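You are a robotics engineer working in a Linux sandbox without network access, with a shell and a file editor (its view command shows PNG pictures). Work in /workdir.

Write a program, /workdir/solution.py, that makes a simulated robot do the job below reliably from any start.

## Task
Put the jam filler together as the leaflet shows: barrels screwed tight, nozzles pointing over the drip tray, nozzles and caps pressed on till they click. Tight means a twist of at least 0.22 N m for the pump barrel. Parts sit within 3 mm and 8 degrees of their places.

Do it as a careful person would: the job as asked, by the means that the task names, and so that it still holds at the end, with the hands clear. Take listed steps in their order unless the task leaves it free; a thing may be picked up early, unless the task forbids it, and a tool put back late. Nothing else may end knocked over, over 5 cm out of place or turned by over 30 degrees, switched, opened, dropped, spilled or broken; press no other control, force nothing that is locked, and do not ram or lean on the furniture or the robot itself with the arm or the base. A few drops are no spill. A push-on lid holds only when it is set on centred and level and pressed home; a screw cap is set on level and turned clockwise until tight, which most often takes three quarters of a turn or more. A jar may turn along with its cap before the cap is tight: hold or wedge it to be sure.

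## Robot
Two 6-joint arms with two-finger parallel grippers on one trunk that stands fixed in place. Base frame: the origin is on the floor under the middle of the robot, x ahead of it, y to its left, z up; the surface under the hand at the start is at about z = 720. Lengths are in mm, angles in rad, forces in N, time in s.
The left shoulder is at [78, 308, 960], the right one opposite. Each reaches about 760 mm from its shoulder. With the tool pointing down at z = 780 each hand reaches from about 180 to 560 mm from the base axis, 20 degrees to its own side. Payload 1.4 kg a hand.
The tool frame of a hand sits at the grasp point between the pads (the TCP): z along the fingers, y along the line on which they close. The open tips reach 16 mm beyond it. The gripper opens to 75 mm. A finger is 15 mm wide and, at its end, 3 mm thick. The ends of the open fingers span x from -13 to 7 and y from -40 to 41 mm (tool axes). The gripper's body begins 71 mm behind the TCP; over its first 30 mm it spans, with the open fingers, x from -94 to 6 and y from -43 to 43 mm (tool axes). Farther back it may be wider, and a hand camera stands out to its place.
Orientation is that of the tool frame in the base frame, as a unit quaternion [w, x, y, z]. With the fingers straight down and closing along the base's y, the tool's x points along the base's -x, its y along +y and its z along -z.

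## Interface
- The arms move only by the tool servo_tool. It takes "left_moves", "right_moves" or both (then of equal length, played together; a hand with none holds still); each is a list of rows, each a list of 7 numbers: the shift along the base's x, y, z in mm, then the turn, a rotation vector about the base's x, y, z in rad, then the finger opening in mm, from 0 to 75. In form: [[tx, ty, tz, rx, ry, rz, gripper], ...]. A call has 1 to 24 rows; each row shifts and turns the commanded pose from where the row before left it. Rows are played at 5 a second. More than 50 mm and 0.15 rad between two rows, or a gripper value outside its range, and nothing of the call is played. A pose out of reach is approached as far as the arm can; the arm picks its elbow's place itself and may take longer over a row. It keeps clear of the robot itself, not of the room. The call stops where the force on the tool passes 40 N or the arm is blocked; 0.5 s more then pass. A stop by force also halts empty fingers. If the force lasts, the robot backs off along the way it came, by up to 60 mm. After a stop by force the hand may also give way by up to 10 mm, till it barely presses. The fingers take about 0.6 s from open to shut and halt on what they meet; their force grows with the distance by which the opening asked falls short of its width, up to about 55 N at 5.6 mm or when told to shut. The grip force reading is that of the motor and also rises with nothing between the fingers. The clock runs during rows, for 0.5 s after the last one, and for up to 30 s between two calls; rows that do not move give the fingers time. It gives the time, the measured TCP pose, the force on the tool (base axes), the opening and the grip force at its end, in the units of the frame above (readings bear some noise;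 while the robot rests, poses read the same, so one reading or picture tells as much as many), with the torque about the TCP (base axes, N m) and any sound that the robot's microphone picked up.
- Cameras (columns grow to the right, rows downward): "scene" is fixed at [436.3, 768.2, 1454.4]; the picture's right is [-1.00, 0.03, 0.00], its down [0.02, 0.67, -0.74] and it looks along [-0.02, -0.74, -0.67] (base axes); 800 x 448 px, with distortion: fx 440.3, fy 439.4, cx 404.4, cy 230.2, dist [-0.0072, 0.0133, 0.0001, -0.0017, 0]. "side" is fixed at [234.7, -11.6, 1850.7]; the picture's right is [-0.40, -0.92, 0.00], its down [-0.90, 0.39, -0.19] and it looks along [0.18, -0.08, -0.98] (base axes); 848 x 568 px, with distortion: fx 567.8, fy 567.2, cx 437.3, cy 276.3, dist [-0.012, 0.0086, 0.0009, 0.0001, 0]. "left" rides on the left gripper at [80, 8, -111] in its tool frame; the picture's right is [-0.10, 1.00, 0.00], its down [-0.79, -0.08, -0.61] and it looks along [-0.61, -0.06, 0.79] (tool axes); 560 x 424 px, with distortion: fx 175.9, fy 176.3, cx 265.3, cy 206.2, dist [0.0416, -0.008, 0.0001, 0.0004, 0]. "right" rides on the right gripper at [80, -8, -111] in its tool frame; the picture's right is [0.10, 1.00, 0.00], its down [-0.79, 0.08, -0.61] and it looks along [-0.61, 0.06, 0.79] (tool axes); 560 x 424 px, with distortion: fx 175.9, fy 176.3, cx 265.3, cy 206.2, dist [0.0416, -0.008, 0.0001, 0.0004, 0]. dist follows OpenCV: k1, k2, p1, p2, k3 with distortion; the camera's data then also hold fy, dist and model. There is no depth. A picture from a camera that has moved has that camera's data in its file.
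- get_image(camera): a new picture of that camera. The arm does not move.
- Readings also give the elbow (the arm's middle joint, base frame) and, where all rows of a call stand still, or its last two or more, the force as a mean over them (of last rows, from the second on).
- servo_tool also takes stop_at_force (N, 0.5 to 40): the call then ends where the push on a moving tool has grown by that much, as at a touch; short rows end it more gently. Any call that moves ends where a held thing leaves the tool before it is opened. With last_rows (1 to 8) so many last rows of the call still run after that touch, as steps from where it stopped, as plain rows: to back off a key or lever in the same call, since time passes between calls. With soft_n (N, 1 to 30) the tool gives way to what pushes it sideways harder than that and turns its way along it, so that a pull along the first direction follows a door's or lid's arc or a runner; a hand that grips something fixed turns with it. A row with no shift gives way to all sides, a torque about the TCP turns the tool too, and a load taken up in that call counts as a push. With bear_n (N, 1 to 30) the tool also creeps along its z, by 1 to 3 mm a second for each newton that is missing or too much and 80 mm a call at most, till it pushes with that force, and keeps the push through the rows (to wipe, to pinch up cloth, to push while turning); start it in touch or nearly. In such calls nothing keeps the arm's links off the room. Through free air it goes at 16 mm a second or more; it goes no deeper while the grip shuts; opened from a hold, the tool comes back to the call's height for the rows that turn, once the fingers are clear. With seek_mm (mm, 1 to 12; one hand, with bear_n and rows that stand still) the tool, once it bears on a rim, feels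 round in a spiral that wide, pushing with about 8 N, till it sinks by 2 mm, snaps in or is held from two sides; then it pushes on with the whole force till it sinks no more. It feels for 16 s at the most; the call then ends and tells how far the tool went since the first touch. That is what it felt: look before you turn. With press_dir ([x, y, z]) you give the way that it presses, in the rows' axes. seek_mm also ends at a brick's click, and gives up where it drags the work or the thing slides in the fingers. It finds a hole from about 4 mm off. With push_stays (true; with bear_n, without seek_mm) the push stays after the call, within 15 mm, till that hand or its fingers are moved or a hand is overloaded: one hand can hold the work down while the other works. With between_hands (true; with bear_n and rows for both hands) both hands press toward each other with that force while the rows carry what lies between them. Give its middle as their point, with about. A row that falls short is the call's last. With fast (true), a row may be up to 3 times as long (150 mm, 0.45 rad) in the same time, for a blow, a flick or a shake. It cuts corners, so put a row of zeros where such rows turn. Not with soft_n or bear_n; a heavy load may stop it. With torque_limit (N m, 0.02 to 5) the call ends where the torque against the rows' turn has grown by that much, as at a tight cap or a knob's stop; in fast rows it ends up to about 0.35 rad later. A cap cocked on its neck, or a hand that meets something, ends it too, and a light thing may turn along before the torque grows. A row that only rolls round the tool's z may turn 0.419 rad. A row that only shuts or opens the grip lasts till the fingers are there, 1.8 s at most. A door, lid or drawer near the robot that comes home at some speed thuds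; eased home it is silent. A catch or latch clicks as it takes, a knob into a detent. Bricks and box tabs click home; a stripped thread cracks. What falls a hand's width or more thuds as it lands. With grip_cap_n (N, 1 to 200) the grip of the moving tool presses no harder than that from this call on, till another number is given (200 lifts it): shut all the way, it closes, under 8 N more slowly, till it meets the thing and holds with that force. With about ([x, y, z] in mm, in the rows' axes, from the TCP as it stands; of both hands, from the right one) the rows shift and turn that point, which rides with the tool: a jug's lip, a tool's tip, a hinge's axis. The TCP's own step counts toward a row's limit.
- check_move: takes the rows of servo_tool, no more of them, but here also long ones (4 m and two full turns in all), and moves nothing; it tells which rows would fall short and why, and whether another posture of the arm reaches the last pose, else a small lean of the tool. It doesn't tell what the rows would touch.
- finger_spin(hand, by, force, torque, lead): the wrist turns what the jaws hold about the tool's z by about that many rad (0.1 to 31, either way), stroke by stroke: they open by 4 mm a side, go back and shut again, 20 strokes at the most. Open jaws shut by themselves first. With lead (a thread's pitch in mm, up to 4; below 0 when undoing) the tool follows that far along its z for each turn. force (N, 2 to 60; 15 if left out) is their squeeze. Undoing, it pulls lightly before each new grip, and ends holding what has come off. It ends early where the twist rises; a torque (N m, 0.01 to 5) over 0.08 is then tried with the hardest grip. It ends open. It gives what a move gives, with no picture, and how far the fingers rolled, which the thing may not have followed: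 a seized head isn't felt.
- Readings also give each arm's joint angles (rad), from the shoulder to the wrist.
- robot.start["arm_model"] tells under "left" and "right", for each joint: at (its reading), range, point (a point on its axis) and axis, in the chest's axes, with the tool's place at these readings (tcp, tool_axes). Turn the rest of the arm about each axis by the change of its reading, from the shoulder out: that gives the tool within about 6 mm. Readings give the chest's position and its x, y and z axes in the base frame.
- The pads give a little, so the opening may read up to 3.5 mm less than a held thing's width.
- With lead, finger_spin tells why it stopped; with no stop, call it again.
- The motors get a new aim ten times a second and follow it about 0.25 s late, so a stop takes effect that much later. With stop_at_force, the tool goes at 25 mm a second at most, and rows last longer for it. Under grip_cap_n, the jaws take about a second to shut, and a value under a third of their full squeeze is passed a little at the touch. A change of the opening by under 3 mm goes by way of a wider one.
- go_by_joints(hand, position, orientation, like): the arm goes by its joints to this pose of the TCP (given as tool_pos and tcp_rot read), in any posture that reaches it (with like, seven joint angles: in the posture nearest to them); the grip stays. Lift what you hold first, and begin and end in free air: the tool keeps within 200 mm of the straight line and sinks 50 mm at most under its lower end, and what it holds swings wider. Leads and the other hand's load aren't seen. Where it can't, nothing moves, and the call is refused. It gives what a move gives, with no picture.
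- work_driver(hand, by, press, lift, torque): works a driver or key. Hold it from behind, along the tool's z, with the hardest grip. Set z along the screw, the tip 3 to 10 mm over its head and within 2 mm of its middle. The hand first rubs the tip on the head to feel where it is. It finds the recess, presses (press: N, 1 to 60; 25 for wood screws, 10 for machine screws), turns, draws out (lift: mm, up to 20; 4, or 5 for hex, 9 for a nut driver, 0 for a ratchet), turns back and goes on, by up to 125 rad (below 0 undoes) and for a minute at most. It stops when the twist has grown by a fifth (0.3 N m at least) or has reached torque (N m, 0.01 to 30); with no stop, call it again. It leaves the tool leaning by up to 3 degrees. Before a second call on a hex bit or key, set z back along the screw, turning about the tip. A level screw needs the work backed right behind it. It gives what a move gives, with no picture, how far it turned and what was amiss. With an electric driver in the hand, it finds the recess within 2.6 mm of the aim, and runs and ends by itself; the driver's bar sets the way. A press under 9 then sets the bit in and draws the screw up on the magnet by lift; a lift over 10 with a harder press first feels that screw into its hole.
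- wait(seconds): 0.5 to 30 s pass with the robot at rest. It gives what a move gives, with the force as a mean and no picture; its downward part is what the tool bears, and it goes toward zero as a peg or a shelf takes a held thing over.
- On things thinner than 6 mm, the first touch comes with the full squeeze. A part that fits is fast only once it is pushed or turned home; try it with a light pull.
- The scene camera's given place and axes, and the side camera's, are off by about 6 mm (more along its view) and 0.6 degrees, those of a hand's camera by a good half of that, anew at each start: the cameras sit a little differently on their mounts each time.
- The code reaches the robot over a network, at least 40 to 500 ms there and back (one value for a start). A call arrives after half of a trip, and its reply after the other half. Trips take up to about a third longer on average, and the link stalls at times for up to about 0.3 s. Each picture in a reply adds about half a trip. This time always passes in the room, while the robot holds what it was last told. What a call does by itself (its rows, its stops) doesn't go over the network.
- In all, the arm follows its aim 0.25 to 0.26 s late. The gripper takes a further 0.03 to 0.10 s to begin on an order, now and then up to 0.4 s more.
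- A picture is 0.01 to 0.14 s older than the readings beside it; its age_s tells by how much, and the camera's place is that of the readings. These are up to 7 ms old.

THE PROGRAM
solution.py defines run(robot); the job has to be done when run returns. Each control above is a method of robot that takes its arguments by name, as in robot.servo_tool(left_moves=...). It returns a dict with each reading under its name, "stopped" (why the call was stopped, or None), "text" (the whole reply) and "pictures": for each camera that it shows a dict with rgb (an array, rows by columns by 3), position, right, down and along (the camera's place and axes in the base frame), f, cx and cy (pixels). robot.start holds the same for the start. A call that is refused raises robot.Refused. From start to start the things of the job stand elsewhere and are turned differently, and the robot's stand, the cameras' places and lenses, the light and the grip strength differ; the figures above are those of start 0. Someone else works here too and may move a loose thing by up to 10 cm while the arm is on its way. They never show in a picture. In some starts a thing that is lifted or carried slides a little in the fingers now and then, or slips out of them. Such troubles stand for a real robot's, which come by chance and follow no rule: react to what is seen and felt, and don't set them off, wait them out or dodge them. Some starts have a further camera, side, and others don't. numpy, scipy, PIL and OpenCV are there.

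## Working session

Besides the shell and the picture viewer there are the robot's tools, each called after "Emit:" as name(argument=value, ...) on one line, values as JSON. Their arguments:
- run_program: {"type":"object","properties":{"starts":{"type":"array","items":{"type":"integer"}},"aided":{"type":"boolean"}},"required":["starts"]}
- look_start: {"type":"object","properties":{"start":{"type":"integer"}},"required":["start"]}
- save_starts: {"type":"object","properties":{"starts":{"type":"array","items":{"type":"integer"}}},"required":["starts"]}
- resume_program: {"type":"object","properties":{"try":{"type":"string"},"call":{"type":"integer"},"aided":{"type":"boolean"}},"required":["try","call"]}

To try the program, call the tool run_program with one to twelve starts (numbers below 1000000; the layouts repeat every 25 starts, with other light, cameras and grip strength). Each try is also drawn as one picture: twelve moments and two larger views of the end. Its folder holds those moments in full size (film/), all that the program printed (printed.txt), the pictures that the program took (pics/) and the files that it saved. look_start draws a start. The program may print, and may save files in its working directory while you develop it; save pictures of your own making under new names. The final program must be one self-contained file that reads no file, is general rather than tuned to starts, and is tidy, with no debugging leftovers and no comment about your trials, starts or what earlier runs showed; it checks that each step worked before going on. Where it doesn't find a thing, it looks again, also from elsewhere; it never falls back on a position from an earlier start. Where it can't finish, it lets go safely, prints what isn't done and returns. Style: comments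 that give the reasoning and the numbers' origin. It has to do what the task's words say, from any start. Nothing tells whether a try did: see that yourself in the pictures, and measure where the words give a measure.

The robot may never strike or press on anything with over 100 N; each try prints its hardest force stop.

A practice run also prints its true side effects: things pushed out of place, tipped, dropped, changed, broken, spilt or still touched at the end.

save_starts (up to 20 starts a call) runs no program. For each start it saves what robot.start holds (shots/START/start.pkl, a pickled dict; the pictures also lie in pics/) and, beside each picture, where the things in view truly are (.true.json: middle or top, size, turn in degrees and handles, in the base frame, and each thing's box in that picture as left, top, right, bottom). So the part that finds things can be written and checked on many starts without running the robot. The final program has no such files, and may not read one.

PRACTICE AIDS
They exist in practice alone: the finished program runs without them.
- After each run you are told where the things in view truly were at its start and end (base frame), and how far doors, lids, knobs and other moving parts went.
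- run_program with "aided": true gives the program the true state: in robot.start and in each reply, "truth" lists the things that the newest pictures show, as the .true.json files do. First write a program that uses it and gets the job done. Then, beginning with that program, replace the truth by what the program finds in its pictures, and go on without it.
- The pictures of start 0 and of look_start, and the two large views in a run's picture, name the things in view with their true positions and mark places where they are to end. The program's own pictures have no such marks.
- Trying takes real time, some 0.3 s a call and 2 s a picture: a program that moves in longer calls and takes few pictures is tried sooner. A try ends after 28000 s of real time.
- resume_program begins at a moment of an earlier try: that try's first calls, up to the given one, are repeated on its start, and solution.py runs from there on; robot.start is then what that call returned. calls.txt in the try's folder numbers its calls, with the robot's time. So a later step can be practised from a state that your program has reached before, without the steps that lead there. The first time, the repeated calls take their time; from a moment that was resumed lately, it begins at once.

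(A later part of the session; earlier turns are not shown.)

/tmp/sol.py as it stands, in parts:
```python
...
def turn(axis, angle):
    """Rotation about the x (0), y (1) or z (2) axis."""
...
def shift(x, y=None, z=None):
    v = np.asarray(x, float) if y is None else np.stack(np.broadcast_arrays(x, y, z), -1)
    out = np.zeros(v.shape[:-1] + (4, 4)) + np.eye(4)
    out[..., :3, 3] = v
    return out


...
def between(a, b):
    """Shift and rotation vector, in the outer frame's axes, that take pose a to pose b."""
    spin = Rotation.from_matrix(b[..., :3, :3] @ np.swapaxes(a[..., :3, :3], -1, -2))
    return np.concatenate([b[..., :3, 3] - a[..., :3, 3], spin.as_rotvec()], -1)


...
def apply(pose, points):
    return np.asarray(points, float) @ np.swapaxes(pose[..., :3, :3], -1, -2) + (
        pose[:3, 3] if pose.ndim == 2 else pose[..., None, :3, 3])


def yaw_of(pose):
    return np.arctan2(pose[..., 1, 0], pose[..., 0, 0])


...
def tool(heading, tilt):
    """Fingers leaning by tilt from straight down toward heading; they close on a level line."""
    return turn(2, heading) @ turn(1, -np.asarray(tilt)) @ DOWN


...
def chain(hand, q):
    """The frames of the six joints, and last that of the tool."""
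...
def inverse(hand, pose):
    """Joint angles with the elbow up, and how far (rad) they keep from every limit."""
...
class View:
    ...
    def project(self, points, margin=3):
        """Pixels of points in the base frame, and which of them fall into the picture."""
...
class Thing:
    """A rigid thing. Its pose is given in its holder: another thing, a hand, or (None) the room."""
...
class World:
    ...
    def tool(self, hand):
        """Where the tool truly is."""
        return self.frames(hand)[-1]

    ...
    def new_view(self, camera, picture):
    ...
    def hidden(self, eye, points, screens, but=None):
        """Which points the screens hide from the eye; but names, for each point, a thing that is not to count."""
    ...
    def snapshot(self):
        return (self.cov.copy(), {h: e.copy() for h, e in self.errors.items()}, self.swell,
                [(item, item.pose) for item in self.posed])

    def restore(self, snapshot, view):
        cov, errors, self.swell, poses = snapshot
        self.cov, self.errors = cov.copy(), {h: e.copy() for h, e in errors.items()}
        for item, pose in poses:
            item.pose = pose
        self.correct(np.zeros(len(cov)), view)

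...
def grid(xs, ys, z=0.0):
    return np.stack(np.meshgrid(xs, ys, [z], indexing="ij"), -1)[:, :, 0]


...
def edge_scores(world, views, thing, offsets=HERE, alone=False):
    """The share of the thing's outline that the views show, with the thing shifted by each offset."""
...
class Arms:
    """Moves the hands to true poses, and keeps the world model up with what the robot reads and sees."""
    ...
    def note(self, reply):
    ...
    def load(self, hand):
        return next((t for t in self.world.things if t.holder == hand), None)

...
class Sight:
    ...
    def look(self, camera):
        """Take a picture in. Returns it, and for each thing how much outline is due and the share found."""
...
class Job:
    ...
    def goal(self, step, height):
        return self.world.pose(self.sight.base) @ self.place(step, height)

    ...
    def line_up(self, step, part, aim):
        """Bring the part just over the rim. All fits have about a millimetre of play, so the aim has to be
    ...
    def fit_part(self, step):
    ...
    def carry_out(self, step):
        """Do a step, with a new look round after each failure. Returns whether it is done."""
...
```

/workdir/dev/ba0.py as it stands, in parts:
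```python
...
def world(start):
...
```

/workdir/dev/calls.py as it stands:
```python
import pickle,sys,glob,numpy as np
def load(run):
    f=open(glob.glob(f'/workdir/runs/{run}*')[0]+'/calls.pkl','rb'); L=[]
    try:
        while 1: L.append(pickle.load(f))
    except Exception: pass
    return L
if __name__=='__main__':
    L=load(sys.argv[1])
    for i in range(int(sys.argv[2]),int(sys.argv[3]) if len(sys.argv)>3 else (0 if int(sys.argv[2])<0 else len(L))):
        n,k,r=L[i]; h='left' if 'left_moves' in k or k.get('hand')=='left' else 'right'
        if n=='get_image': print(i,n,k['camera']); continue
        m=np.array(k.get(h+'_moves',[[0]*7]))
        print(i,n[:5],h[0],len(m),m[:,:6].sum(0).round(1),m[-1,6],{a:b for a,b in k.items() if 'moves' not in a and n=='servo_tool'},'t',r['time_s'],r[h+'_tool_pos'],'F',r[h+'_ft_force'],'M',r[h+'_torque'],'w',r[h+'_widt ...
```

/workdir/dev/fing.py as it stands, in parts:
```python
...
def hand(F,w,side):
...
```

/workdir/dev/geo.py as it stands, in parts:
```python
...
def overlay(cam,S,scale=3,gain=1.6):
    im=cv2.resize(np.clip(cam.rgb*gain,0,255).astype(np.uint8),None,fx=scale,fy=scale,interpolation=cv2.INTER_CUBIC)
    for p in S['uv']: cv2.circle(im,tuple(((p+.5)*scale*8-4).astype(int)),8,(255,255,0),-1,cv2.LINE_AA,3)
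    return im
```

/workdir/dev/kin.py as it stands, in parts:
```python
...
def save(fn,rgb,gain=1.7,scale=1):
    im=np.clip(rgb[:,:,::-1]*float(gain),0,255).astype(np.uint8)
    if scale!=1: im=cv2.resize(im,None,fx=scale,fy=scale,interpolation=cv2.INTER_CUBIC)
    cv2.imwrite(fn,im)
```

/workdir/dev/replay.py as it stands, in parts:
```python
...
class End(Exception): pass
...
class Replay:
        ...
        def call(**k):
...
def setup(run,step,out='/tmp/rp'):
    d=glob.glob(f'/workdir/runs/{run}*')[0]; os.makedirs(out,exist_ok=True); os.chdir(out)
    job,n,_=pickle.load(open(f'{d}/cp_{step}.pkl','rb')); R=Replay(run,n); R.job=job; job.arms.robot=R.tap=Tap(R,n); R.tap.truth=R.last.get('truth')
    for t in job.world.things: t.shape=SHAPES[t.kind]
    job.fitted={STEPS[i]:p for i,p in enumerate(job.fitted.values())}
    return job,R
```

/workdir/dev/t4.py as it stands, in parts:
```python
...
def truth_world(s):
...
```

```bash
cd /workdir/dev; ls ../runs/023_start134/pics | head -12; cat replay.py t8.py t9.py util.py
```

```text
000_left.json
000_left.png
000_right.json
000_right.png
000_scene.json
000_scene.png
000_side.json
000_side.png
004_scene.json
004_scene.png
007_left.json
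007_left.png
"""replay a recorded run through the current code, leniently"""
from rig import *
import glob,calls
class End(Exception): pass
def sig(n,k):
    if n!='servo_tool': return n,k.get('camera')
    h='left' if 'left_moves' in k else 'right'
    return n,h,round(k[h+'_moves'][-1][6])==0,tuple(sorted(a for a in k if a in('bear_n','seek_mm','torque_limit','grip_cap_n')))
class Replay:
    Refused=End
    def __init__(s,run,n):
        s.dir=glob.glob(f'/workdir/runs/{run}*')[0]; s.L=calls.load(run); s.i=n
        pics=sorted((p for p in glob.glob(s.dir+'/pics/*.png') if not p.split('/')[-1].startswith('000')),key=lambda p:int(p.split('/')[-1].split('_')[0]))
        s.pic=dict(zip([i for i,l in enumerate(s.L) if l[0]=='get_image'],pics)); s.start=s.L[0][2]; s.last=s.L[n][2]; s.tap=None
    def __getattr__(s,name):
        def call(**k):
            want=sig(name,k); plain=lambda g:g[0]=='go_by_joints' or g[0]=='servo_tool' and not g[3]
            j=s.i+1
            while j<len(s.L) and sig(*s.L[j][:2])!=want and (plain(sig(*s.L[j][:2])) or s.L[j][1].get('camera')=='scene') and not plain(want): j+=1
            if j>=len(s.L): raise End('end')
            if sig(*s.L[j][:2])!=want:
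                if plain(want): s.tap.n=s.i-1; return dict(s.last,stopped=None)
                raise End(f'diverged at {s.i}: {want}')
            if name=='get_image' and j>s.i+1: s.job.arms.note(next(s.L[m][2] for m in range(j-1,0,-1) if s.L[m][0]!='get_image'))
            s.i=j; s.tap.n=j-1; r=s.L[j][2]
            if name=='get_image':
                c=k['camera']; return dict(r,pictures={c:dict(r['pictures'][c],rgb=cv2.imread(s.pic[j])[:,:,::-1])})
            s.last=r; return r
        return call
def setup(run,step,out='/tmp/rp'):
    d=glob.glob(f'/workdir/runs/{run}*')[0]; os.makedirs(out,exist_ok=True); os.chdir(out)
    job,n,_=pickle.load(open(f'{d}/cp_{step}.pkl','rb')); R=Replay(run,n); R.job=job; job.arms.robot=R.tap=Tap(R,n); R.tap.truth=R.last.get('truth')
    for t in job.world.things: t.shape=SHAPES[t.kind]
    job.fitted={STEPS[i]:p for i,p in enumerate(job.fitted.values())}
    return job,R
from replay import *
ims=[]; look=Sight.look
def hook(self,c):
    v,s=look(self,c)
    if want and R.i>=want[0]:
        want.pop(0); st=STEPS[step]; u=v.project(apply(job.goal(st,st.seat),SHAPES[st.kind].ball[0]))[0].astype(int); W=int(os.environ.get('W',40)); S=200//W; box=(max(u[0]-W,0),max(u[1]-W,0),u[0]+W,u[1]+W)
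        ims.append(overlay(self.world,v,S,box))
        if not want: raise End()
    return v,s
Sight.look=hook
for a in sys.argv[1:]:
    run,step,*want=a.split(':'); step=int(step); want=list(map(int,want)); job,R=setup(run,step)
    try: job.fit_part(STEPS[step])
    except (End,Trouble) as e: print(e)
if ims: save('/tmp/a.png',ims,4)
from replay import *
ims=[]; take=World.take_in
def hook(w,v,anew=False):
    if want and R.i>=want[0]:
        want.pop(0); b=w.snapshot()
        for sp in (NARROW,):
            s=w.fit(v,spreads=sp); print(R.i,[(t.kind,round(a),float(round(b_,2))) for t,(a,b_) in s.items() if a>3]); 
            ims.append(overlay(w,v,1))
            w.restore(b,v)
        if not want: raise End()
    return take(w,v,anew)
World.take_in=hook
for a in sys.argv[1:]:
    run,step,*want=a.split(':'); step=int(step); want=list(map(int,want)); job,R=setup(run,step)
    try: job.fit_part(STEPS[step])
    except (End,Trouble) as e: print(e)
if ims: save('/tmp/a.png',ims,2)
import sys; sys.path.insert(0,'/workdir/src')
from m4_find import *
import pickle,time
np.set_printoptions(precision=1,suppress=True,linewidth=170)
NAME={'drip tray':'tray','pump valve':'valve','seal ring':'ring','piston':'piston','push bar':'bar','jam hopper':'hopper','follower plate':'follower','hopper lid':'lid','pump barrel':'barrel','piston cap':'cap','filling nozzle':'nozzle'}
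def true_poses(truth):
    out=[]
    for t in truth:
        k=NAME[t['name']]; c=t['centre']; T=shift(c[0],c[1],t['foot_top_z'][0])@turn(2,np.radians(t['yaw']))
        if k=='nozzle': T=T@turn(2,np.pi/2)@shift(26.5,0,0)
        out.append((k,T))
    return out
def reading_pose(r,h):
    w,x,y,z=r[h+'_tcp_rot']; T=shift(r[h+'_tool_pos']); T[:3,:3]=Rotation.from_quat([x,y,z,w]).as_matrix(); return T
def overlay(w,view,scale=2,box=None,gain=None):
    e,miss,steep,things=w.last
    im=np.clip(view.rgb*(gain or 135/np.median(view.rgb)),0,255).astype(np.uint8)
    im=cv2.resize(im,None,fx=scale,fy=scale,interpolation=cv2.INTER_CUBIC)
    for p,m,s in zip(e.uv,miss,steep):
        cv2.circle(im,tuple(((p+.5)*scale*8-4).astype(int)),9,(0,255,0) if abs(m)<.8 and s>.035 else (255,0,255),-1,cv2.LINE_AA,3)
    if box: im=im[box[1]*scale:box[3]*scale,box[0]*scale:box[2]*scale]
    return im
def save(fn,ims,cols=2):
    if not isinstance(ims,list): ims=[ims]; cols=1
    H=max(i.shape[0] for i in ims);W=max(i.shape[1] for i in ims)
    ims=[np.pad(i,((0,H-i.shape[0]),(0,W-i.shape[1]),(0,0))) for i in ims]; ims+=[ims[0]*0]*(-len(ims)%cols)
    cv2.imwrite(fn,np.vstack([np.hstack(ims[i:i+cols]) for i in range(0,len(ims),cols)])[:,:,::-1])
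class EdgeStats:
    """regress edge offsets on the two face normals, per edge group"""
    def __init__(s): s.D={}
    def add(s,w,v,maxd=330):
        e,miss,steep,things=w.last; idx=e.columns[8]
        lum=lookup(v.image,e.uv-e.normal*1.2).mean(1)-lookup(v.image,e.uv+e.normal*1.2).mean(1)
        for i,t in enumerate(things):
            T=w.pose(t); R=T[:3,:3]; eye=apply(inv(T),v.pose[:3,3])
            for k in np.flatnonzero((e.owner==i)&(norm(e.point-v.pose[:3,3])<maxd)):
                row=t.shape.edges[idx[k]]; f1,f2=row[6:9],row[9:12]; g=e.gradient[k]@R; s_=eye-row[:3]
                cr=row[14]==0 and s_@f1>0 and s_@f2>0
                s.D.setdefault((str(t.kind if isinstance(t.kind,str) else t.kind[0]),t.shape.labels[idx[k]].split(' [')[0],'cr' if cr else 'si'),[]).append((miss[k],steep[k],e.weight[k],g@f1,g@f2,norm(g),lum[k],row[14]))
    def report(s,only=None):
        for key in sorted(s.D):
            if only and key[0] not in only: continue
            A=np.array(s.D[key]); m,st,wt=A[:,:3].T
            if wt.sum()<12: continue
            X=A[:,3:5] if A[0,7]==0 and key[2]=='cr' else A[:,3:6] if A[0,7]==0 else A[:,5:6]; x=np.zeros(X.shape[1]); ok=st>.03
            for _ in range(8):
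                r=m-X@x; W=wt*ok/(1+(r/.6)**2)**2; x=np.linalg.solve(X.T@(X*W[:,None])+np.eye(len(x))*2,X.T@(W*m))
            print(f"{key[0]:8}{key[1]:22}{key[2]} n{wt.sum():5.0f} hit {np.average(ok&(abs(m)<.8),weights=wt):.2f}>{np.average(ok&(abs(r)<.8),weights=wt):.2f} med {np.median(abs(r[ok])) if ok.any() else 9:.2f} st {np.median(st):.2f} lum {np.median(A[:,6]):+.2f}/{np.mean(A[:,6]>0):.1f} fix",np.array2string(x,precision=1))
def ortho(v,z,x0,x1,y0,y1,res):
    xs=np.arange(x1,x0,-res);ys=np.arange(y1,y0,-res)
    X=np.stack([xs[:,None]+0*ys[None],ys[None]+0*xs[:,None],np.full((len(xs),len(ys)),float(z))],-1)
    im=np.clip(lookup(v.image,v.project(X)[0])*130,0,255).astype(np.uint8).copy()
    for x in range(-(-x0//100)*100,x1,100): cv2.line(im,(0,int((x1-x)/res)),(8,int((x1-x)/res)),(255,255,0)); cv2.putText(im,str(x),(10,int((x1-x)/res)+4),0,.35,(255,255,0))
    for y in range(-(-y0//100)*100,y1,100): cv2.line(im,(int((y1-y)/res),0),(int((y1-y)/res),8),(255,255,0)); cv2.putText(im,str(y//100),(int((y1-y)/res)-6,20),0,.35,(255,255,0))
    return im
```

```bash
cd /workdir/dev; python - <<'EOF'
import cv2,numpy as np
a=cv2.imread('../runs/023_start134/pics/004_scene.png'); b=cv2.imread('../runs/023_start125/pics/004_scene.png')
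cv2.imwrite('/tmp/a.png',np.vstack([a[:,100:700],b[:,100:700]]))
EOF
```

```text
[ WARN:0@0.031] global loadsave.cpp:275 findDecoder imread_('../runs/023_start125/pics/004_scene.png'): can't open/read file: check file path/integrity
Traceback (most recent call last):
  File "<stdin>", line 3, in <module>
TypeError: 'NoneType' object is not subscriptable
```

View /tmp/a.png

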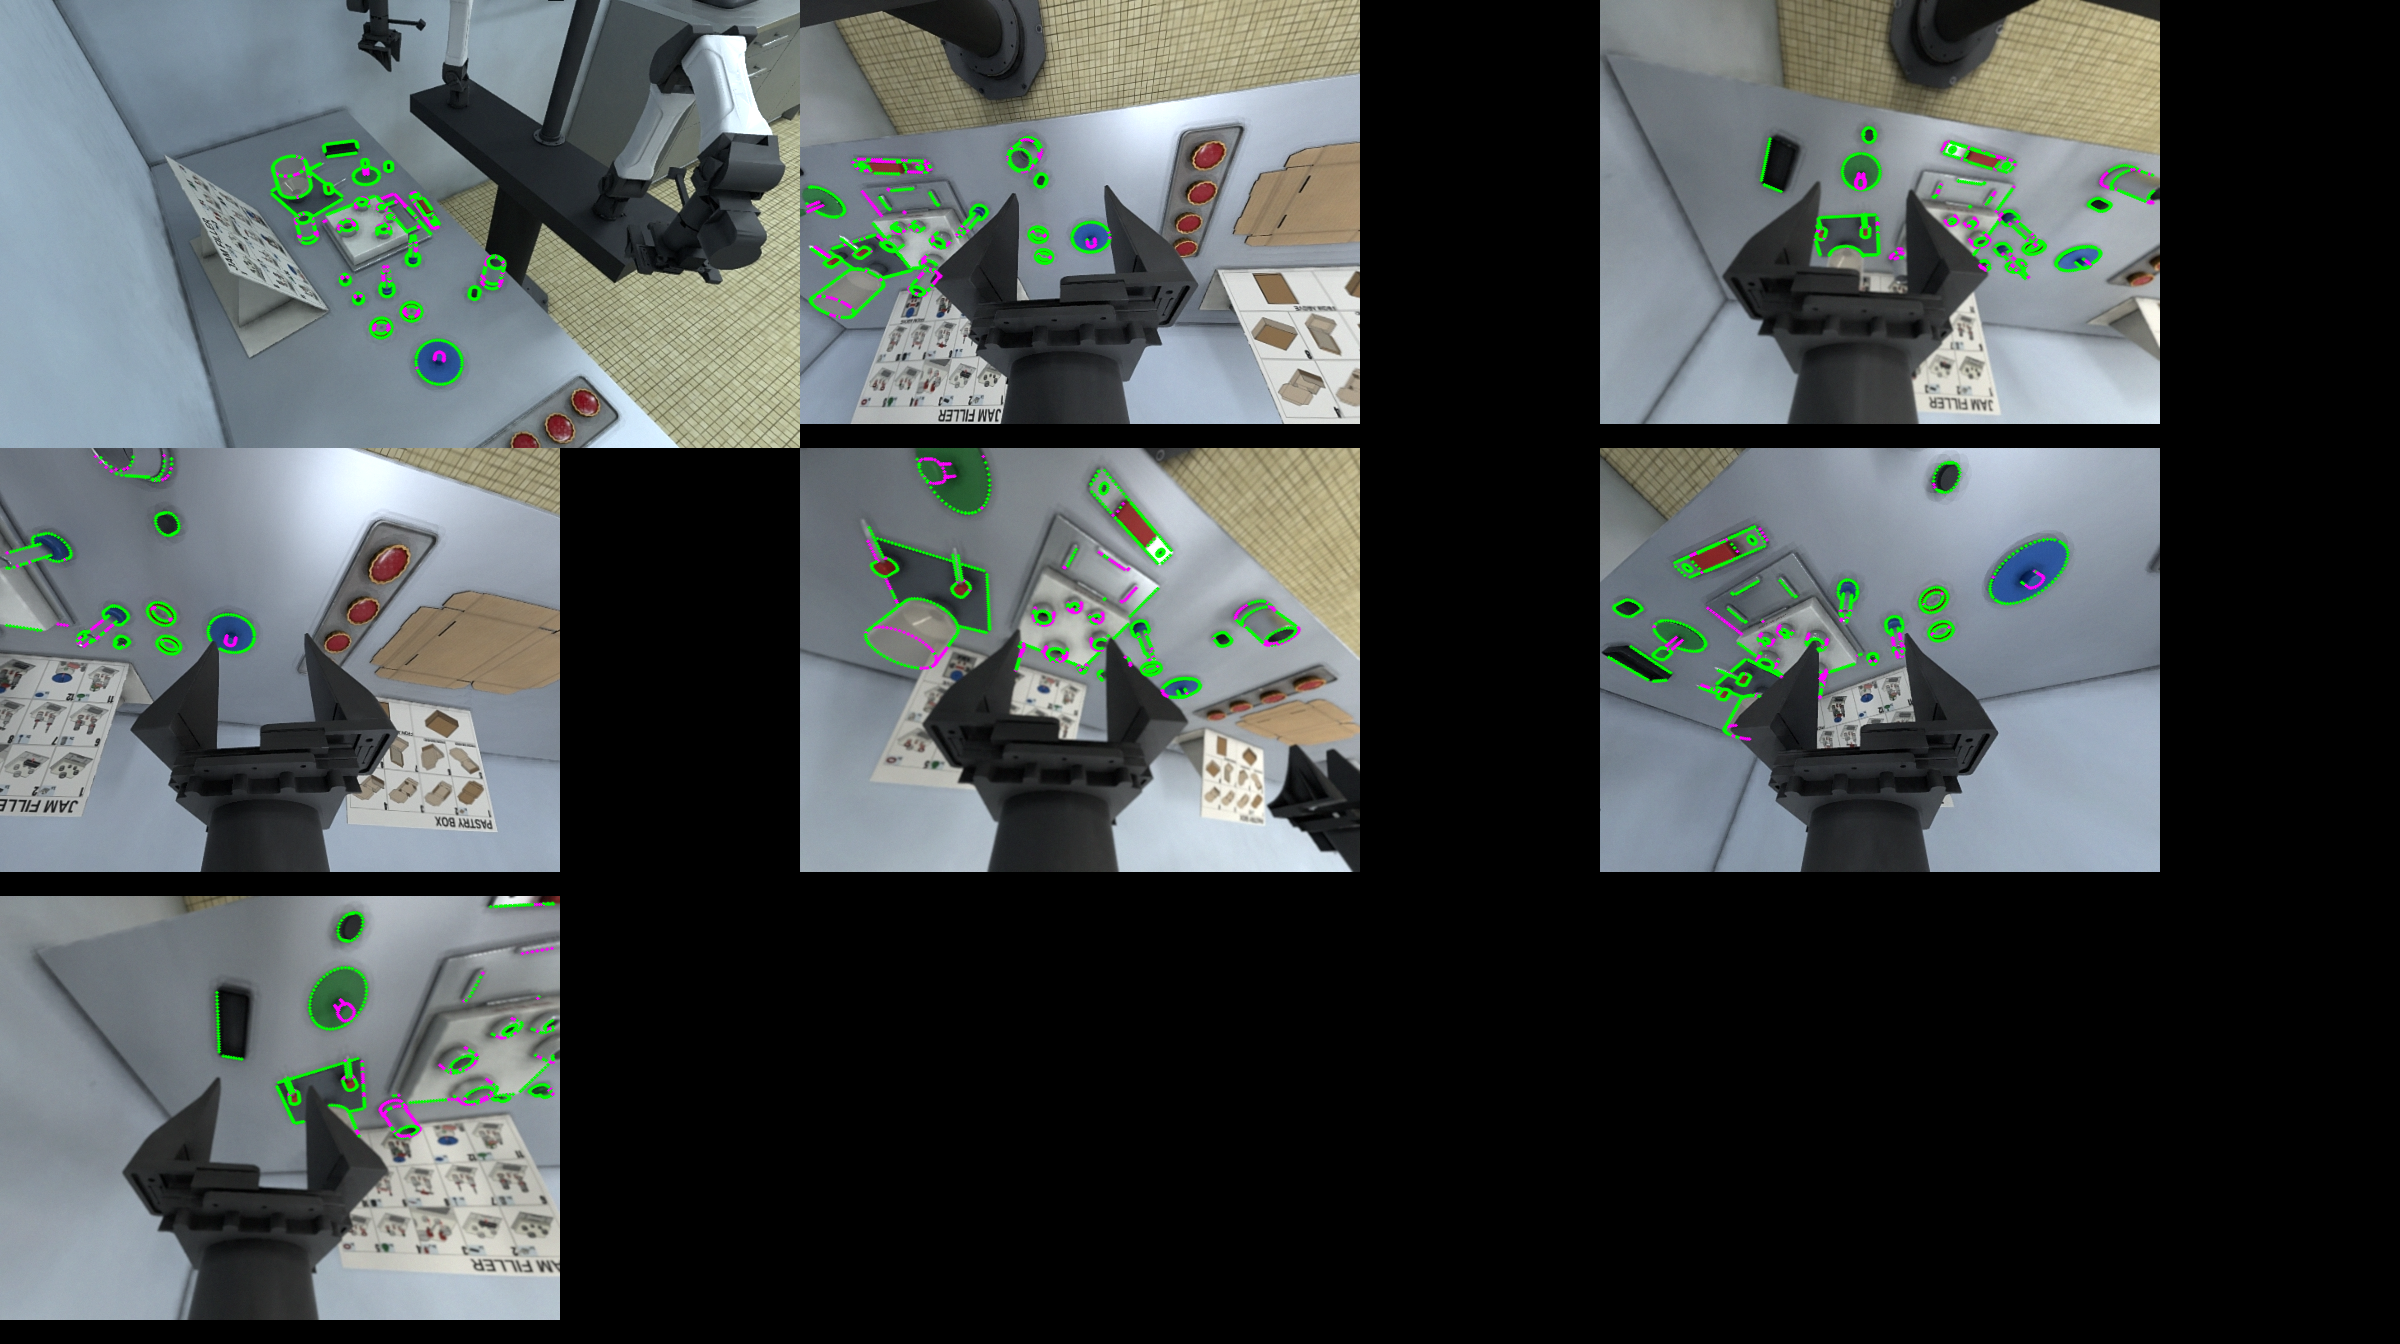

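```bash
cd /workdir/dev; python - <<'EOF'
import cv2,numpy as np
a=cv2.imread('../runs/023_start134/pics/004_scene.png')
cv2.imwrite('/tmp/b.png',a)
EOF
```

```text
(no output)
```

View /tmp/b.png

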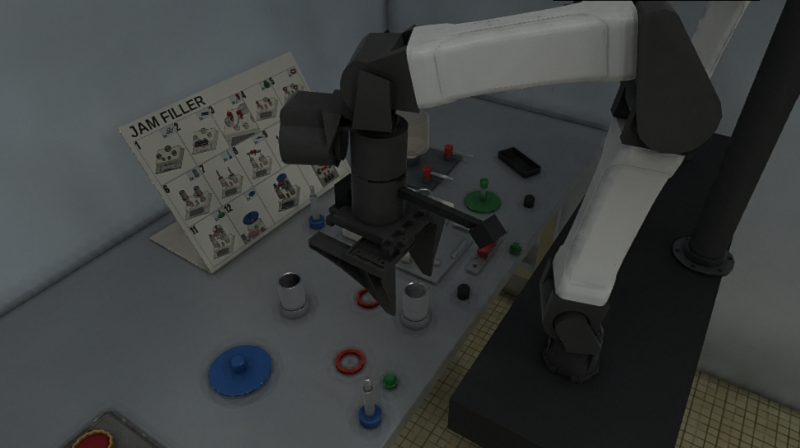

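```bash
cd /workdir/dev; export OMP_NUM_THREADS=1 OPENBLAS_NUM_THREADS=1; cat > t20.py <<'EOF'
from t4 import *
import glob,calls
C=[(240,330,990,0,0),(240,400,990,0,0),(200,480,990,.6,0),(100,530,990,1.3,0),(230,270,1010,0,0),(330,480,990,.3,0)]
pts=grid(np.arange(280,700,20),np.arange(-350,480,20),TABLE+20).reshape(-1,3)
core=(pts[:,0]>350)&(pts[:,0]<650)&(np.abs(pts[:,1]-30)<200)
w,base=truth_world(0)
def parts(c):
    q,room=inverse('left',shift(c[:3])@tool(*c[3:])); fr=chain('left',q)
    return [Thing(k,fr[i]) for k,i in (("upper arm", 1), ("forearm", 2), ("wrist", 3), ("palm", -1),(("finger",1),-1))],room
print([round(float(parts(c)[1]),2) for c in C])
eyes=[(s,pickle.load(open(f'../shots/{s}/start.pkl','rb'))['pictures']['scene']['position']) for s in range(25)]
for d in sorted(glob.glob('../runs/023*')): eyes.append((d[-3:],pickle.load(open(d+'/calls.pkl','rb'))[2]['pictures']['scene']['position']))
for s,e in eyes:
    H=[w.hidden(np.array(e),pts,parts(c)[0]) for c in C]
    print(s,np.round(e),' '.join(f'{h.mean():.2f}/{h[core].mean():.2f}' for h in H))
EOF
python t20.py
```

```text
[0.16, 0.17, 0.18, 0.18, 0.08, 0.11]
0 [ 436.  768. 1454.] 0.05/0.00 0.06/0.00 0.00/0.00 0.00/0.00 0.00/0.00 0.51/0.68
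1 [ 265.  584. 1632.] 0.27/0.53 0.23/0.23 0.03/0.00 0.00/0.00 0.32/0.33 0.32/0.09
2 [ 785. -317. 1627.] 0.00/0.00 0.00/0.00 0.00/0.00 0.00/0.00 0.00/0.00 0.00/0.00
3 [ 828. -452. 1593.] 0.00/0.00 0.00/0.00 0.00/0.00 0.00/0.00 0.00/0.00 0.00/0.00
4 [ 673.  901. 1763.] 0.00/0.00 0.00/0.00 0.00/0.00 0.00/0.00 0.00/0.00 0.04/0.00
5 [  92.  776. 1399.] 0.28/0.39 0.36/0.69 0.75/1.00 0.34/0.29 0.16/0.06 0.22/0.12
6 [ 260.  860. 1422.] 0.18/0.07 0.32/0.26 0.34/0.33 0.00/0.00 0.06/0.00 0.56/0.83
7 [ 670.  750. 1456.] 0.00/0.00 0.00/0.00 0.00/0.00 0.00/0.00 0.00/0.00 0.00/0.00
8 [ 777.  657. 1575.] 0.00/0.00 0.00/0.00 0.00/0.00 0.00/0.00 0.00/0.00 0.00/0.00
9 [ 610.  860. 1419.] 0.00/0.00 0.00/0.00 0.00/0.00 0.00/0.00 0.00/0.00 0.01/0.00
10 [ 551. -478. 1662.] 0.00/0.00 0.00/0.00 0.00/0.00 0.00/0.00 0.00/0.00 0.00/0.00
11 [-212.  618. 1898.] 0.36/0.71 0.42/0.62 0.43/0.40 0.25/0.19 0.33/0.76 0.37/0.43
12 [ 816.  713. 1546.] 0.00/0.00 0.00/0.00 0.00/0.00 0.00/0.00 0.00/0.00 0.00/0.00
13 [ 816. -482. 1610.] 0.00/0.00 0.00/0.00 0.00/0.00 0.00/0.00 0.00/0.00 0.00/0.00
14 [ 736. -352. 1643.] 0.00/0.00 0.00/0.00 0.00/0.00 0.00/0.00 0.00/0.00 0.00/0.00
15 [ 712. -399. 1654.] 0.00/0.00 0.00/0.00 0.00/0.00 0.00/0.00 0.00/0.00 0.00/0.00
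16 [  33.  788. 1364.] 0.24/0.33 0.27/0.57 0.48/0.75 0.86/1.00 0.14/0.04 0.13/0.05
17 [ 477.  740. 1634.] 0.03/0.00 0.03/0.00 0.00/0.00 0.00/0.00 0.01/0.00 0.18/0.08
18 [ 594.  683. 1519.] 0.00/0.00 0.00/0.00 0.00/0.00 0.00/0.00 0.00/0.00 0.04/0.00
19 [ 100. 1024. 1719.] 0.36/0.35 0.49/0.64 0.43/0.62 0.00/0.00 0.21/0.10 0.61/0.79
20 [ 786. -414. 1606.] 0.00/0.00 0.00/0.00 0.00/0.00 0.00/0.00 0.00/0.00 0.00/0.00
21 [  92. -356. 1687.] 0.00/0.00 0.00/0.00 0.00/0.00 0.00/0.00 0.00/0.00 0.00/0.00
22 [ 915.  535. 1588.] 0.00/0.00 0.00/0.00 0.00/0.00 0.00/0.00 0.00/0.00 0.00/0.00
23 [ 742. 1089. 1517.] 0.00/0.00 0.00/0.00 0.00/0.00 0.00/0.00 0.00/0.00 0.00/0.00
24 [ 769. -424. 1589.] 0.00/0.00 0.00/0.00 0.00/0.00 0.00/0.00 0.00/0.00 0.00/0.00
125 [ 736.  602. 1585.] 0.00/0.00 0.00/0.00 0.00/0.00 0.00/0.00 0.00/0.00 0.00/0.00
126 [ 830.  741. 1347.] 0.00/0.00 0.00/0.00 0.00/0.00 0.00/0.00 0.00/0.00 0.00/0.00
127 [ 515.  868. 1430.] 0.00/0.00 0.00/0.00 0.00/0.00 0.00/0.00 0.00/0.00 0.23/0.18
128 [ 770. -381. 1670.] 0.00/0.00 0.00/0.00 0.00/0.00 0.00/0.00 0.00/0.00 0.00/0.00
129 [ -12. 1056. 1509.] 0.18/0.19 0.26/0.42 0.46/0.79 0.37/0.36 0.10/0.01 0.15/0.24
130 [ 525.  868. 1394.] 0.00/0.00 0.00/0.00 0.00/0.00 0.00/0.00 0.00/0.00 0.18/0.10
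131 [ 180. 1010. 1775.] 0.33/0.29 0.39/0.52 0.22/0.24 0.00/0.00 0.21/0.06 0.56/0.92
133 [ 563.  816. 1481.] 0.00/0.00 0.00/0.00 0.00/0.00 0.00/0.00 0.00/0.00 0.10/0.02
134 [ -10.  791. 1433.] 0.23/0.43 0.25/0.55 0.58/0.64 0.93/1.00 0.19/0.14 0.26/0.06
135 [ 607. -465. 1660.] 0.00/0.00 0.00/0.00 0.00/0.00 0.00/0.00 0.00/0.00 0.00/0.00
137 [ 655.  784. 1533.] 0.00/0.00 0.00/0.00 0.00/0.00 0.00/0.00 0.00/0.00 0.01/0.00
147 [ 670. 1094. 1647.] 0.00/0.00 0.00/0.00 0.00/0.00 0.00/0.00 0.00/0.00 0.03/0.00
```

```bash
cd /workdir/dev; export OMP_NUM_THREADS=1 OPENBLAS_NUM_THREADS=1; python calls.py 023_start127 209 221 | cut -c1-220; cat > t21.py <<'EOF'
"""crops round the fingertips: run:step:call:call..."""
from replay import *
ims=[]; look=Sight.look
def hook(self,c):
    v,s=look(self,c)
    if want and R.i>=want[0] and v.hand:
        want.pop(0); u=v.project(apply(self.world.tool(c),FINGERTIPS+(0,0,8)))[0].astype(int); W=int(os.environ.get('W',50)); S=200//W; box=(max(u[0]-W,0),max(u[1]-W,0),u[0]+W,u[1]+W)
        b=self.world.snapshot(); self.world.fit(v,spreads=(.9,)); self.world.restore(b,v)
        ims.append(overlay(self.world,v,S,box)); print(R.i,self.world.level,[(t.kind,round(a),float(round(b_,2))) for t,(a,b_) in s.items() if a>3])
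        if not want: raise End()
    return v,s
Sight.look=hook
for a in sys.argv[1:]:
    run,step,*want=a.split(':'); step=int(step); want=list(map(int,want)); job,R=setup(run,step)
    job.tried={s:[] for s in STEPS}
    try: job.carry_out(STEPS[step])
    except (End,Trouble) as e: print(e)
if ims: save('/tmp/a.png',ims,4)
EOF
python t21.py 023_start127:4:210:215
```

```text
209 servo r 22 [-2.685e+02 -3.850e+02  1.421e+02 -2.000e-01  6.000e-01 -7.000e-01] 22.2 {} t 402.4 [244.9, -325.2, 991.7] F [1.9, 0.9, -0.2] M [-0.03, -0.03, -0.02] w 22.4 0.0  
210 servo l 21 [ 3.898e+02 -1.604e+02 -1.964e+02  3.000e-01 -8.000e-01  5.000e-01] 32.2 {} t 407.5 [626.7, 242.3, 799.8] F [-0.3, 0.1, 1.7] M [-0.02, 0.05, -0.04] w 32.0 0.1  
211 get_image left
212 get_image scene
213 servo l 2 [ -0.1  -2.7 -21.    0.   -0.   -0. ] 32.2 {} t 409.4 [625.6, 237.9, 777.6] F [-1.9, 1.3, 1.4] M [0.01, 0.06, -0.05] w 32.0 0.0  
214 servo l 4 [  0.    0.2 -13.8  -0.   -0.    0. ] 32.2 {} t 410.9 [627.8, 239.2, 764.5] F [-2.1, 0.1, 1.0] M [-0.02, 0.03, -0.05] w 32.0 0.2  
215 get_image left
216 servo l 4 [ -0.1   1.  -16.    0.   -0.    0. ] 32.2 {} t 412.8 [628.1, 239.3, 748.4] F [-2.3, 0.8, 1.5] M [-0.04, 0.04, -0.05] w 32.0 0.1  
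217 servo l 1 [0. 0. 0. 0. 0. 0.] 0.0 {'grip_cap_n': 200} t 413.9 [628.4, 240.4, 748.3] F [0.0, -0.1, 1.5] M [-0.01, 0.05, -0.01] w 0.1 44.7  
218 servo l 1 [0. 0. 0. 0. 0. 0.] 32.2 {} t 415.0 [628.4, 240.7, 748.2] F [-0.2, -0.5, 0.7] M [0.0, 0.07, -0.01] w 31.9 0.0  
219 servo l 1 [ 0.1 -0.1 -0.5 -0.   0.  -0. ] 32.2 {} t 415.8 [629.7, 240.3, 749.2] F [-4.3, 1.3, 1.1] M [0.0, 0.0, 0.02] w 31.9 0.1  
220 servo l 3 [ 1.4 -0.5 46.  -0.  -0.   0. ] 32.2 {} t 417.1 [632.9, 239.8, 789.7] F [-0.1, -0.3, -0.7] M [0.0, -0.01, 0.01] w 31.9 0.0  
211 0 [('ring', 6, 1.0), ('piston', 66, 0.92), ('piston', 73, 0.76), ('valve', 28, 0.93), (('finger', -1), 19, 0.53), (('finger', 1), 19, 0.68), ('palm', 21, 0.28)]
215 0 [('ring', 10, 1.0), ('piston', 50, 0.88), ('piston', 74, 0.86), ('valve', 25, 1.0), ('cap', 7, 0.43), (('finger', -1), 19, 0.58), (('finger', 1), 19, 0.68), ('palm', 21, 0.23)]
```

View /tmp/a.png

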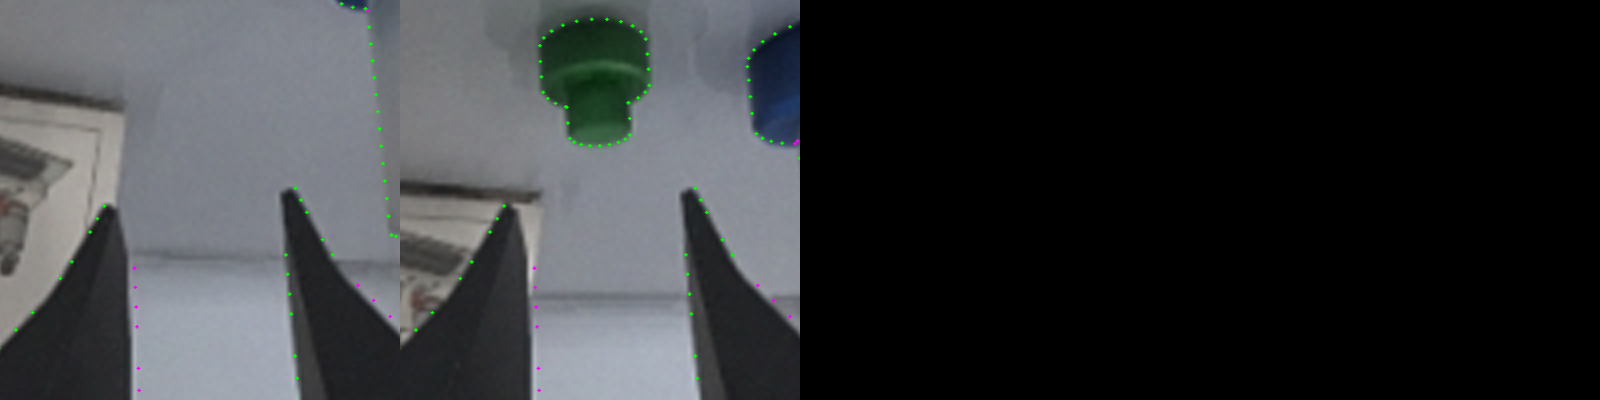

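```bash
cd /workdir/dev; export OMP_NUM_THREADS=1 OPENBLAS_NUM_THREADS=1; cat > t22.py <<'EOF'
"""in-hand offsets: python t22.py batch steps"""
from replay import *
look=Sight.look; S=[]
def hook(self,c):
    v,s=look(self,c)
    if v.hand: S.append([sum(b for t,(a,b) in s.items() if t.kind==k) for k in (('finger',-1),('finger',1),'palm')])
    return v,s
Sight.look=hook
def ins(self,step,part,twin):
    self.line_up(step,part,lambda h:self.goal(step,h)@twin@inv(part.pose))
    g=self.grip; P=inv(part.pose); hd=yaw_of(P@inv(g.pose)); P=turn(2,-hd)@P
    tip=apply(P,(7,0,16))-apply(g.pose,(7,0,16))
    print(run[-3:],step.kind,self.hand[0],'tilt %2.0f'%np.degrees(g.tilt),'tip off',tip,'pitch %.0f'%np.degrees(between(g.pose,P)[4]),'shares',np.mean(S,0).round(2).tolist(),'mount',self.world.errors[self.hand][MOUNT]*(1,1,1,57,57,57),'w',self.world.width[self.hand],flush=True); raise End('')
Job.insert=ins
for d in sorted(glob.glob(f'/workdir/runs/{sys.argv[1]}*')):
    run=d.split('/')[-1]
    for step in map(int,sys.argv[2:]):
        if not os.path.exists(f'{d}/cp_{step}.pkl'): continue
        job,R=setup(run,step); job.tried={s:[] for s in STEPS}; S.clear()
        try: job.fit_part(STEPS[step])
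        except (End,Trouble) as e:
            if str(e): print(run[-3:],step,e,np.mean(S,0).round(2).tolist(),job.world.errors[job.hand][MOUNT]*(1,1,1,57,57,57))
EOF
python t22.py 023 3 4
```

```text
125 valve l tilt 30 tip off [1.5 0.  1.1] pitch -1 shares [0.69, 0.27, 0.45] mount [ 3.2 -1.5 -5.5  0.   0.2 -0.1] w 11.9
125 valve l tilt 45 tip off [1.6 0.1 0.9] pitch 2 shares [0.66, 0.52, 0.44] mount [ 3.2 -1.7 -5.6  0.   0.2 -0.2] w 11.8
126 valve l tilt 20 tip off [0.5 0.1 0.7] pitch 0 shares [0.82, 0.85, 0.96] mount [-2.7  0.8  4.6 -0.3 -0.2  0.2] w 12.1
126 valve l tilt 35 tip off [ 0.4 -0.2  0.3] pitch -0 shares [0.87, 0.95, 1.0] mount [-2.7  0.9  4.6 -0.2 -0.2  0.3] w 12.2
127 3 the valve wasn't gripped as meant [0.53, 0.39, 0.28] [-4.7  2.5  1.5 -0.  -0.4  0. ]
127 4 the valve wasn't gripped as meant [0.55, 0.68, 0.25] [-5.   3.9  1.6 -0.  -0.4  0.7]
128 valve l tilt 20 tip off [-0.2 -0.  -0.4] pitch -0 shares [0.83, 0.83, 0.92] mount [ 0.8 -3.  -0.3 -0.4  0.4  0.1] w 12.4
128 valve l tilt 30 tip off [ 0.   0.  -0.1] pitch -0 shares [0.84, 0.83, 0.91] mount [ 0.7 -3.  -0.3 -0.4  0.4  0.1] w 11.8
129 valve r tilt 20 tip off [ 0.  -0.1 -0.6] pitch 1 shares [0.87, 0.91, 0.94] mount [-2.8  0.4 -1.2 -0.1  0.1  0.2] w 11.8
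129 valve l tilt 40 tip off [-0.5  0.2  1.9] pitch 1 shares [0.71, 0.96, 0.95] mount [-5.6  0.2  0.2 -0.3  0.   0.1] w 11.8
130 valve r tilt 10 tip off [0.6 0.  0.3] pitch 1 shares [0.91, 0.78, 0.94] mount [-3.6  2.9  0.3 -0.  -0.8  0. ] w 12.1
130 valve r tilt 25 tip off [0.7 0.1 1.2] pitch -0 shares [0.93, 0.95, 0.94] mount [-3.6  3.   0.3  0.  -0.8  0.1] w 12.3
131 valve l tilt  0 tip off [-0.5  0.1  1.5] pitch 3 shares [0.68, 0.83, 0.9] mount [ 1.4  2.9 -0.9 -0.1  0.  -0.3] w 12.0
131 valve l tilt  5 tip off [-0.4  0.3  0.8] pitch 1 shares [0.71, 0.81, 0.9] mount [ 1.3  2.9 -0.9 -0.1  0.  -0.2] w 12.0
133 valve l tilt  5 tip off [0.2 0.1 0.2] pitch 1 shares [0.83, 0.61, 0.98] mount [-2.1  0.6  3.  -0.1  0.  -0. ] w 11.9
133 valve l tilt 20 tip off [ 0.2 -0.1  0.3] pitch 1 shares [0.84, 0.88, 1.0] mount [-2.1  0.7  3.  -0.1  0.  -0. ] w 12.1
135 valve l tilt 15 tip off [-1.2  0.2 -0.8] pitch 1 shares [0.53, 0.72, 0.48] mount [-2.6 -0.6  1.6  0.2 -0.4  0.2] w 11.8
135 valve l tilt 30 tip off [ 0.1 -0.4 -0.2] pitch 0 shares [0.84, 0.93, 0.48] mount [-2.6 -0.8  1.6  0.2 -0.4  0. ] w 12.1
137 valve l tilt 20 tip off [-2.   0.3 -1. ] pitch 1 shares [0.61, 0.86, 0.97] mount [ 4.  -1.7  2.9  0.5 -0.3 -0.4] w 12.0
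137 valve l tilt 40 tip off [ 0.3  0.3 -1.7] pitch 1 shares [0.71, 0.94, 1.0] mount [ 4.  -1.6  3.   0.5 -0.4 -0.3] w 12.1
147 valve l tilt 15 tip off [ 0.   0.2 -0.2] pitch 1 shares [0.79, 0.91, 0.94] mount [ 5.1  2.5 -3.3  0.1  0.2  0.1] w 12.0
147 valve l tilt 30 tip off [-0.7  0.2  1.2] pitch -0 shares [0.92, 0.93, 0.95] mount [ 5.1  2.6 -3.2  0.1  0.2  0.1] w 12.3
```

```bash
cd /workdir/dev; export OMP_NUM_THREADS=1 OPENBLAS_NUM_THREADS=1; cat > t23.py <<'EOF'
from replay import *
steps=np.arange(-12,12.1,1.0); shifts=np.stack(np.meshgrid(steps,steps,steps),-1).reshape(-1,3)
for d in sorted(glob.glob(f'/workdir/runs/{sys.argv[1]}*')):
    run=d.split('/')[-1]; R=Replay(run,0); st=dict(R.start); st['pictures']={c:dict(p,rgb=cv2.imread(f'{d}/pics/000_{c}.png')[:,:,::-1]) for c,p in st['pictures'].items()}
    R.start=st; A=Arms(R); w=A.world
    cps=sorted(glob.glob(d+'/cp_*.pkl'),key=os.path.getmtime); job=pickle.load(open(cps[-1],'rb'))[0]
    for h in HANDS:
        P=[(st,st['pictures'][h])]+[(R.L[i-1][2] if R.L[i-1][0]!='get_image' else R.L[i-2][2],dict(R.L[i][2]['pictures'][h],rgb=cv2.imread(p)[:,:,::-1])) for i,p in R.pic.items() if R.L[i][1]['camera']==h][:3]
        o=''; t0=time.time()
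        for r,p in P:
            A.note(r); v=w.new_view(h,p); parts=[x for x in v.robot if x.holder==h]
            sc=sum(edge_scores(w,[v],x,-shifts@w.tool(h)[:3,:3].T) for x in parts)/3
            o+=f' {shifts[sc.argmax()].astype(int).tolist()}{sc.max():.2f}'
        print(run[-3:],h[0],job.world.errors[h][MOUNT][:3],o,f'{time.time()-t0:.1f}s')
EOF
python t23.py 023
```

```text
125 l [ 3.2 -2.  -6.3]  [4, -1, -8]0.64 [4, -1, -8]0.66 [4, -1, -8]0.62 [4, -1, -8]0.66 0.9s
125 r [-2.   3.1  3.9]  [-2, 3, 4]0.56 [-2, 3, 4]0.59 [-2, 3, 4]0.60 [-1, 3, 4]0.61 0.9s
126 l [-2.7  0.7  4.7]  [-3, 0, 4]0.61 [-2, 1, 4]0.61 [-3, 1, 4]0.62 [-3, 1, 4]0.64 0.8s
126 r [-1.4 -1.6  2.7]  [-1, -3, 3]0.60 [-1, -3, 4]0.61 [-1, -3, 3]0.64 [-1, -3, 4]0.63 0.8s
127 l [-4.9  3.8  1.6]  [-7, 3, 8]0.56 [-7, 3, 8]0.63 [-7, 3, 8]0.61 [-7, 3, 8]0.64 0.9s
127 r [-1.4  3.4 -1.9]  [-1, 3, -2]0.58 [-1, 3, -2]0.60 [-1, 3, -2]0.62 [-1, 3, -2]0.62 1.0s
128 l [ 0.6 -3.  -0.3]  [2, -3, 1]0.58 [2, -3, 1]0.62 [2, -3, 1]0.63 [2, -3, 1]0.65 1.0s
128 r [-3.4  4.   2.5]  [-3, 4, 2]0.59 [-3, 4, 2]0.63 [-3, 4, 2]0.63 [-3, 4, 2]0.62 1.0s
129 l [-5.8  0.3  0.2]  [-5, 0, 0]0.61 [-5, 1, 0]0.63 [-5, 1, 0]0.62 [-5, 0, 0]0.65 1.0s
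129 r [-2.8  0.5 -1.2]  [-2, 0, -1]0.57 [-2, 0, -1]0.61 [-3, 0, -1]0.63 [-2, 0, -1]0.63 1.1s
130 l [-0.3 -1.5 -0.8]  [-1, -2, 5]0.62 [-1, -2, 5]0.62 [-1, -2, 5]0.62 [-1, -2, 5]0.66 0.9s
130 r [-3.6  3.  -0. ]  [-3, 3, -1]0.55 [-3, 3, -2]0.61 [-3, 3, -1]0.60 [-3, 3, -1]0.62 1.0s
131 l [ 1.3  2.7 -0.7]  [2, 4, -1]0.60 [2, 4, -1]0.60 [2, 4, -1]0.62 [2, 4, -1]0.62 1.0s
131 r [-1.2 -1.7 -0.1]  [0, -2, 0]0.61 [0, -2, 0]0.58 [0, -2, 0]0.62 [0, -2, 0]0.65 1.1s
133 l [-2.1  0.6  3.1]  [-1, 1, 3]0.64 [-2, 1, 3]0.64 [-2, 1, 3]0.64 [-2, 1, 3]0.66 1.0s
133 r [-3.2  0.9  2.2]  [-2, 0, 2]0.56 [-2, 0, 2]0.58 [-2, 0, 3]0.61 [-2, 0, 3]0.63 0.9s
134 l [0. 0. 0.]  [-1, 0, 3]0.65 [0, 0, 3]0.64 [-1, 0, 3]0.66 [-1, 0, 3]0.67 0.9s
134 r [0. 0. 0.]  [-4, 5, 3]0.58 [-4, 4, 3]0.59 [-4, 4, 3]0.62 [-4, 4, 3]0.62 0.9s
135 l [-2.4 -0.8  1.7]  [-4, -1, 7]0.55 [-4, -1, 7]0.61 [-4, -1, 7]0.59 [-4, -1, 7]0.64 1.0s
135 r [-7.   0.7  1.2]  [-6, 1, 1]0.60 [-6, 1, 1]0.61 [-6, 1, 1]0.62 [-6, 1, 1]0.63 1.0s
137 l [ 3.9 -1.6  3.1]  [4, -1, 2]0.62 [4, -1, 2]0.64 [4, -1, 2]0.65 [4, -1, 2]0.65 0.9s
137 r [ 0.9 -2.5 -1.5]  [2, -3, -2]0.63 [2, -3, -2]0.57 [2, -3, -1]0.63 [2, -3, -1]0.63 1.0s
147 l [ 5.   2.7 -3.3]  [6, 2, -3]0.63 [6, 2, -3]0.65 [6, 2, -3]0.64 [6, 2, -3]0.66 0.9s
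147 r [-4.9 -1.  -1. ]  [-4, -1, 0]0.60 [-4, -1, -1]0.59 [-4, -1, 0]0.62 [-4, -1, 0]0.63 1.1s
```

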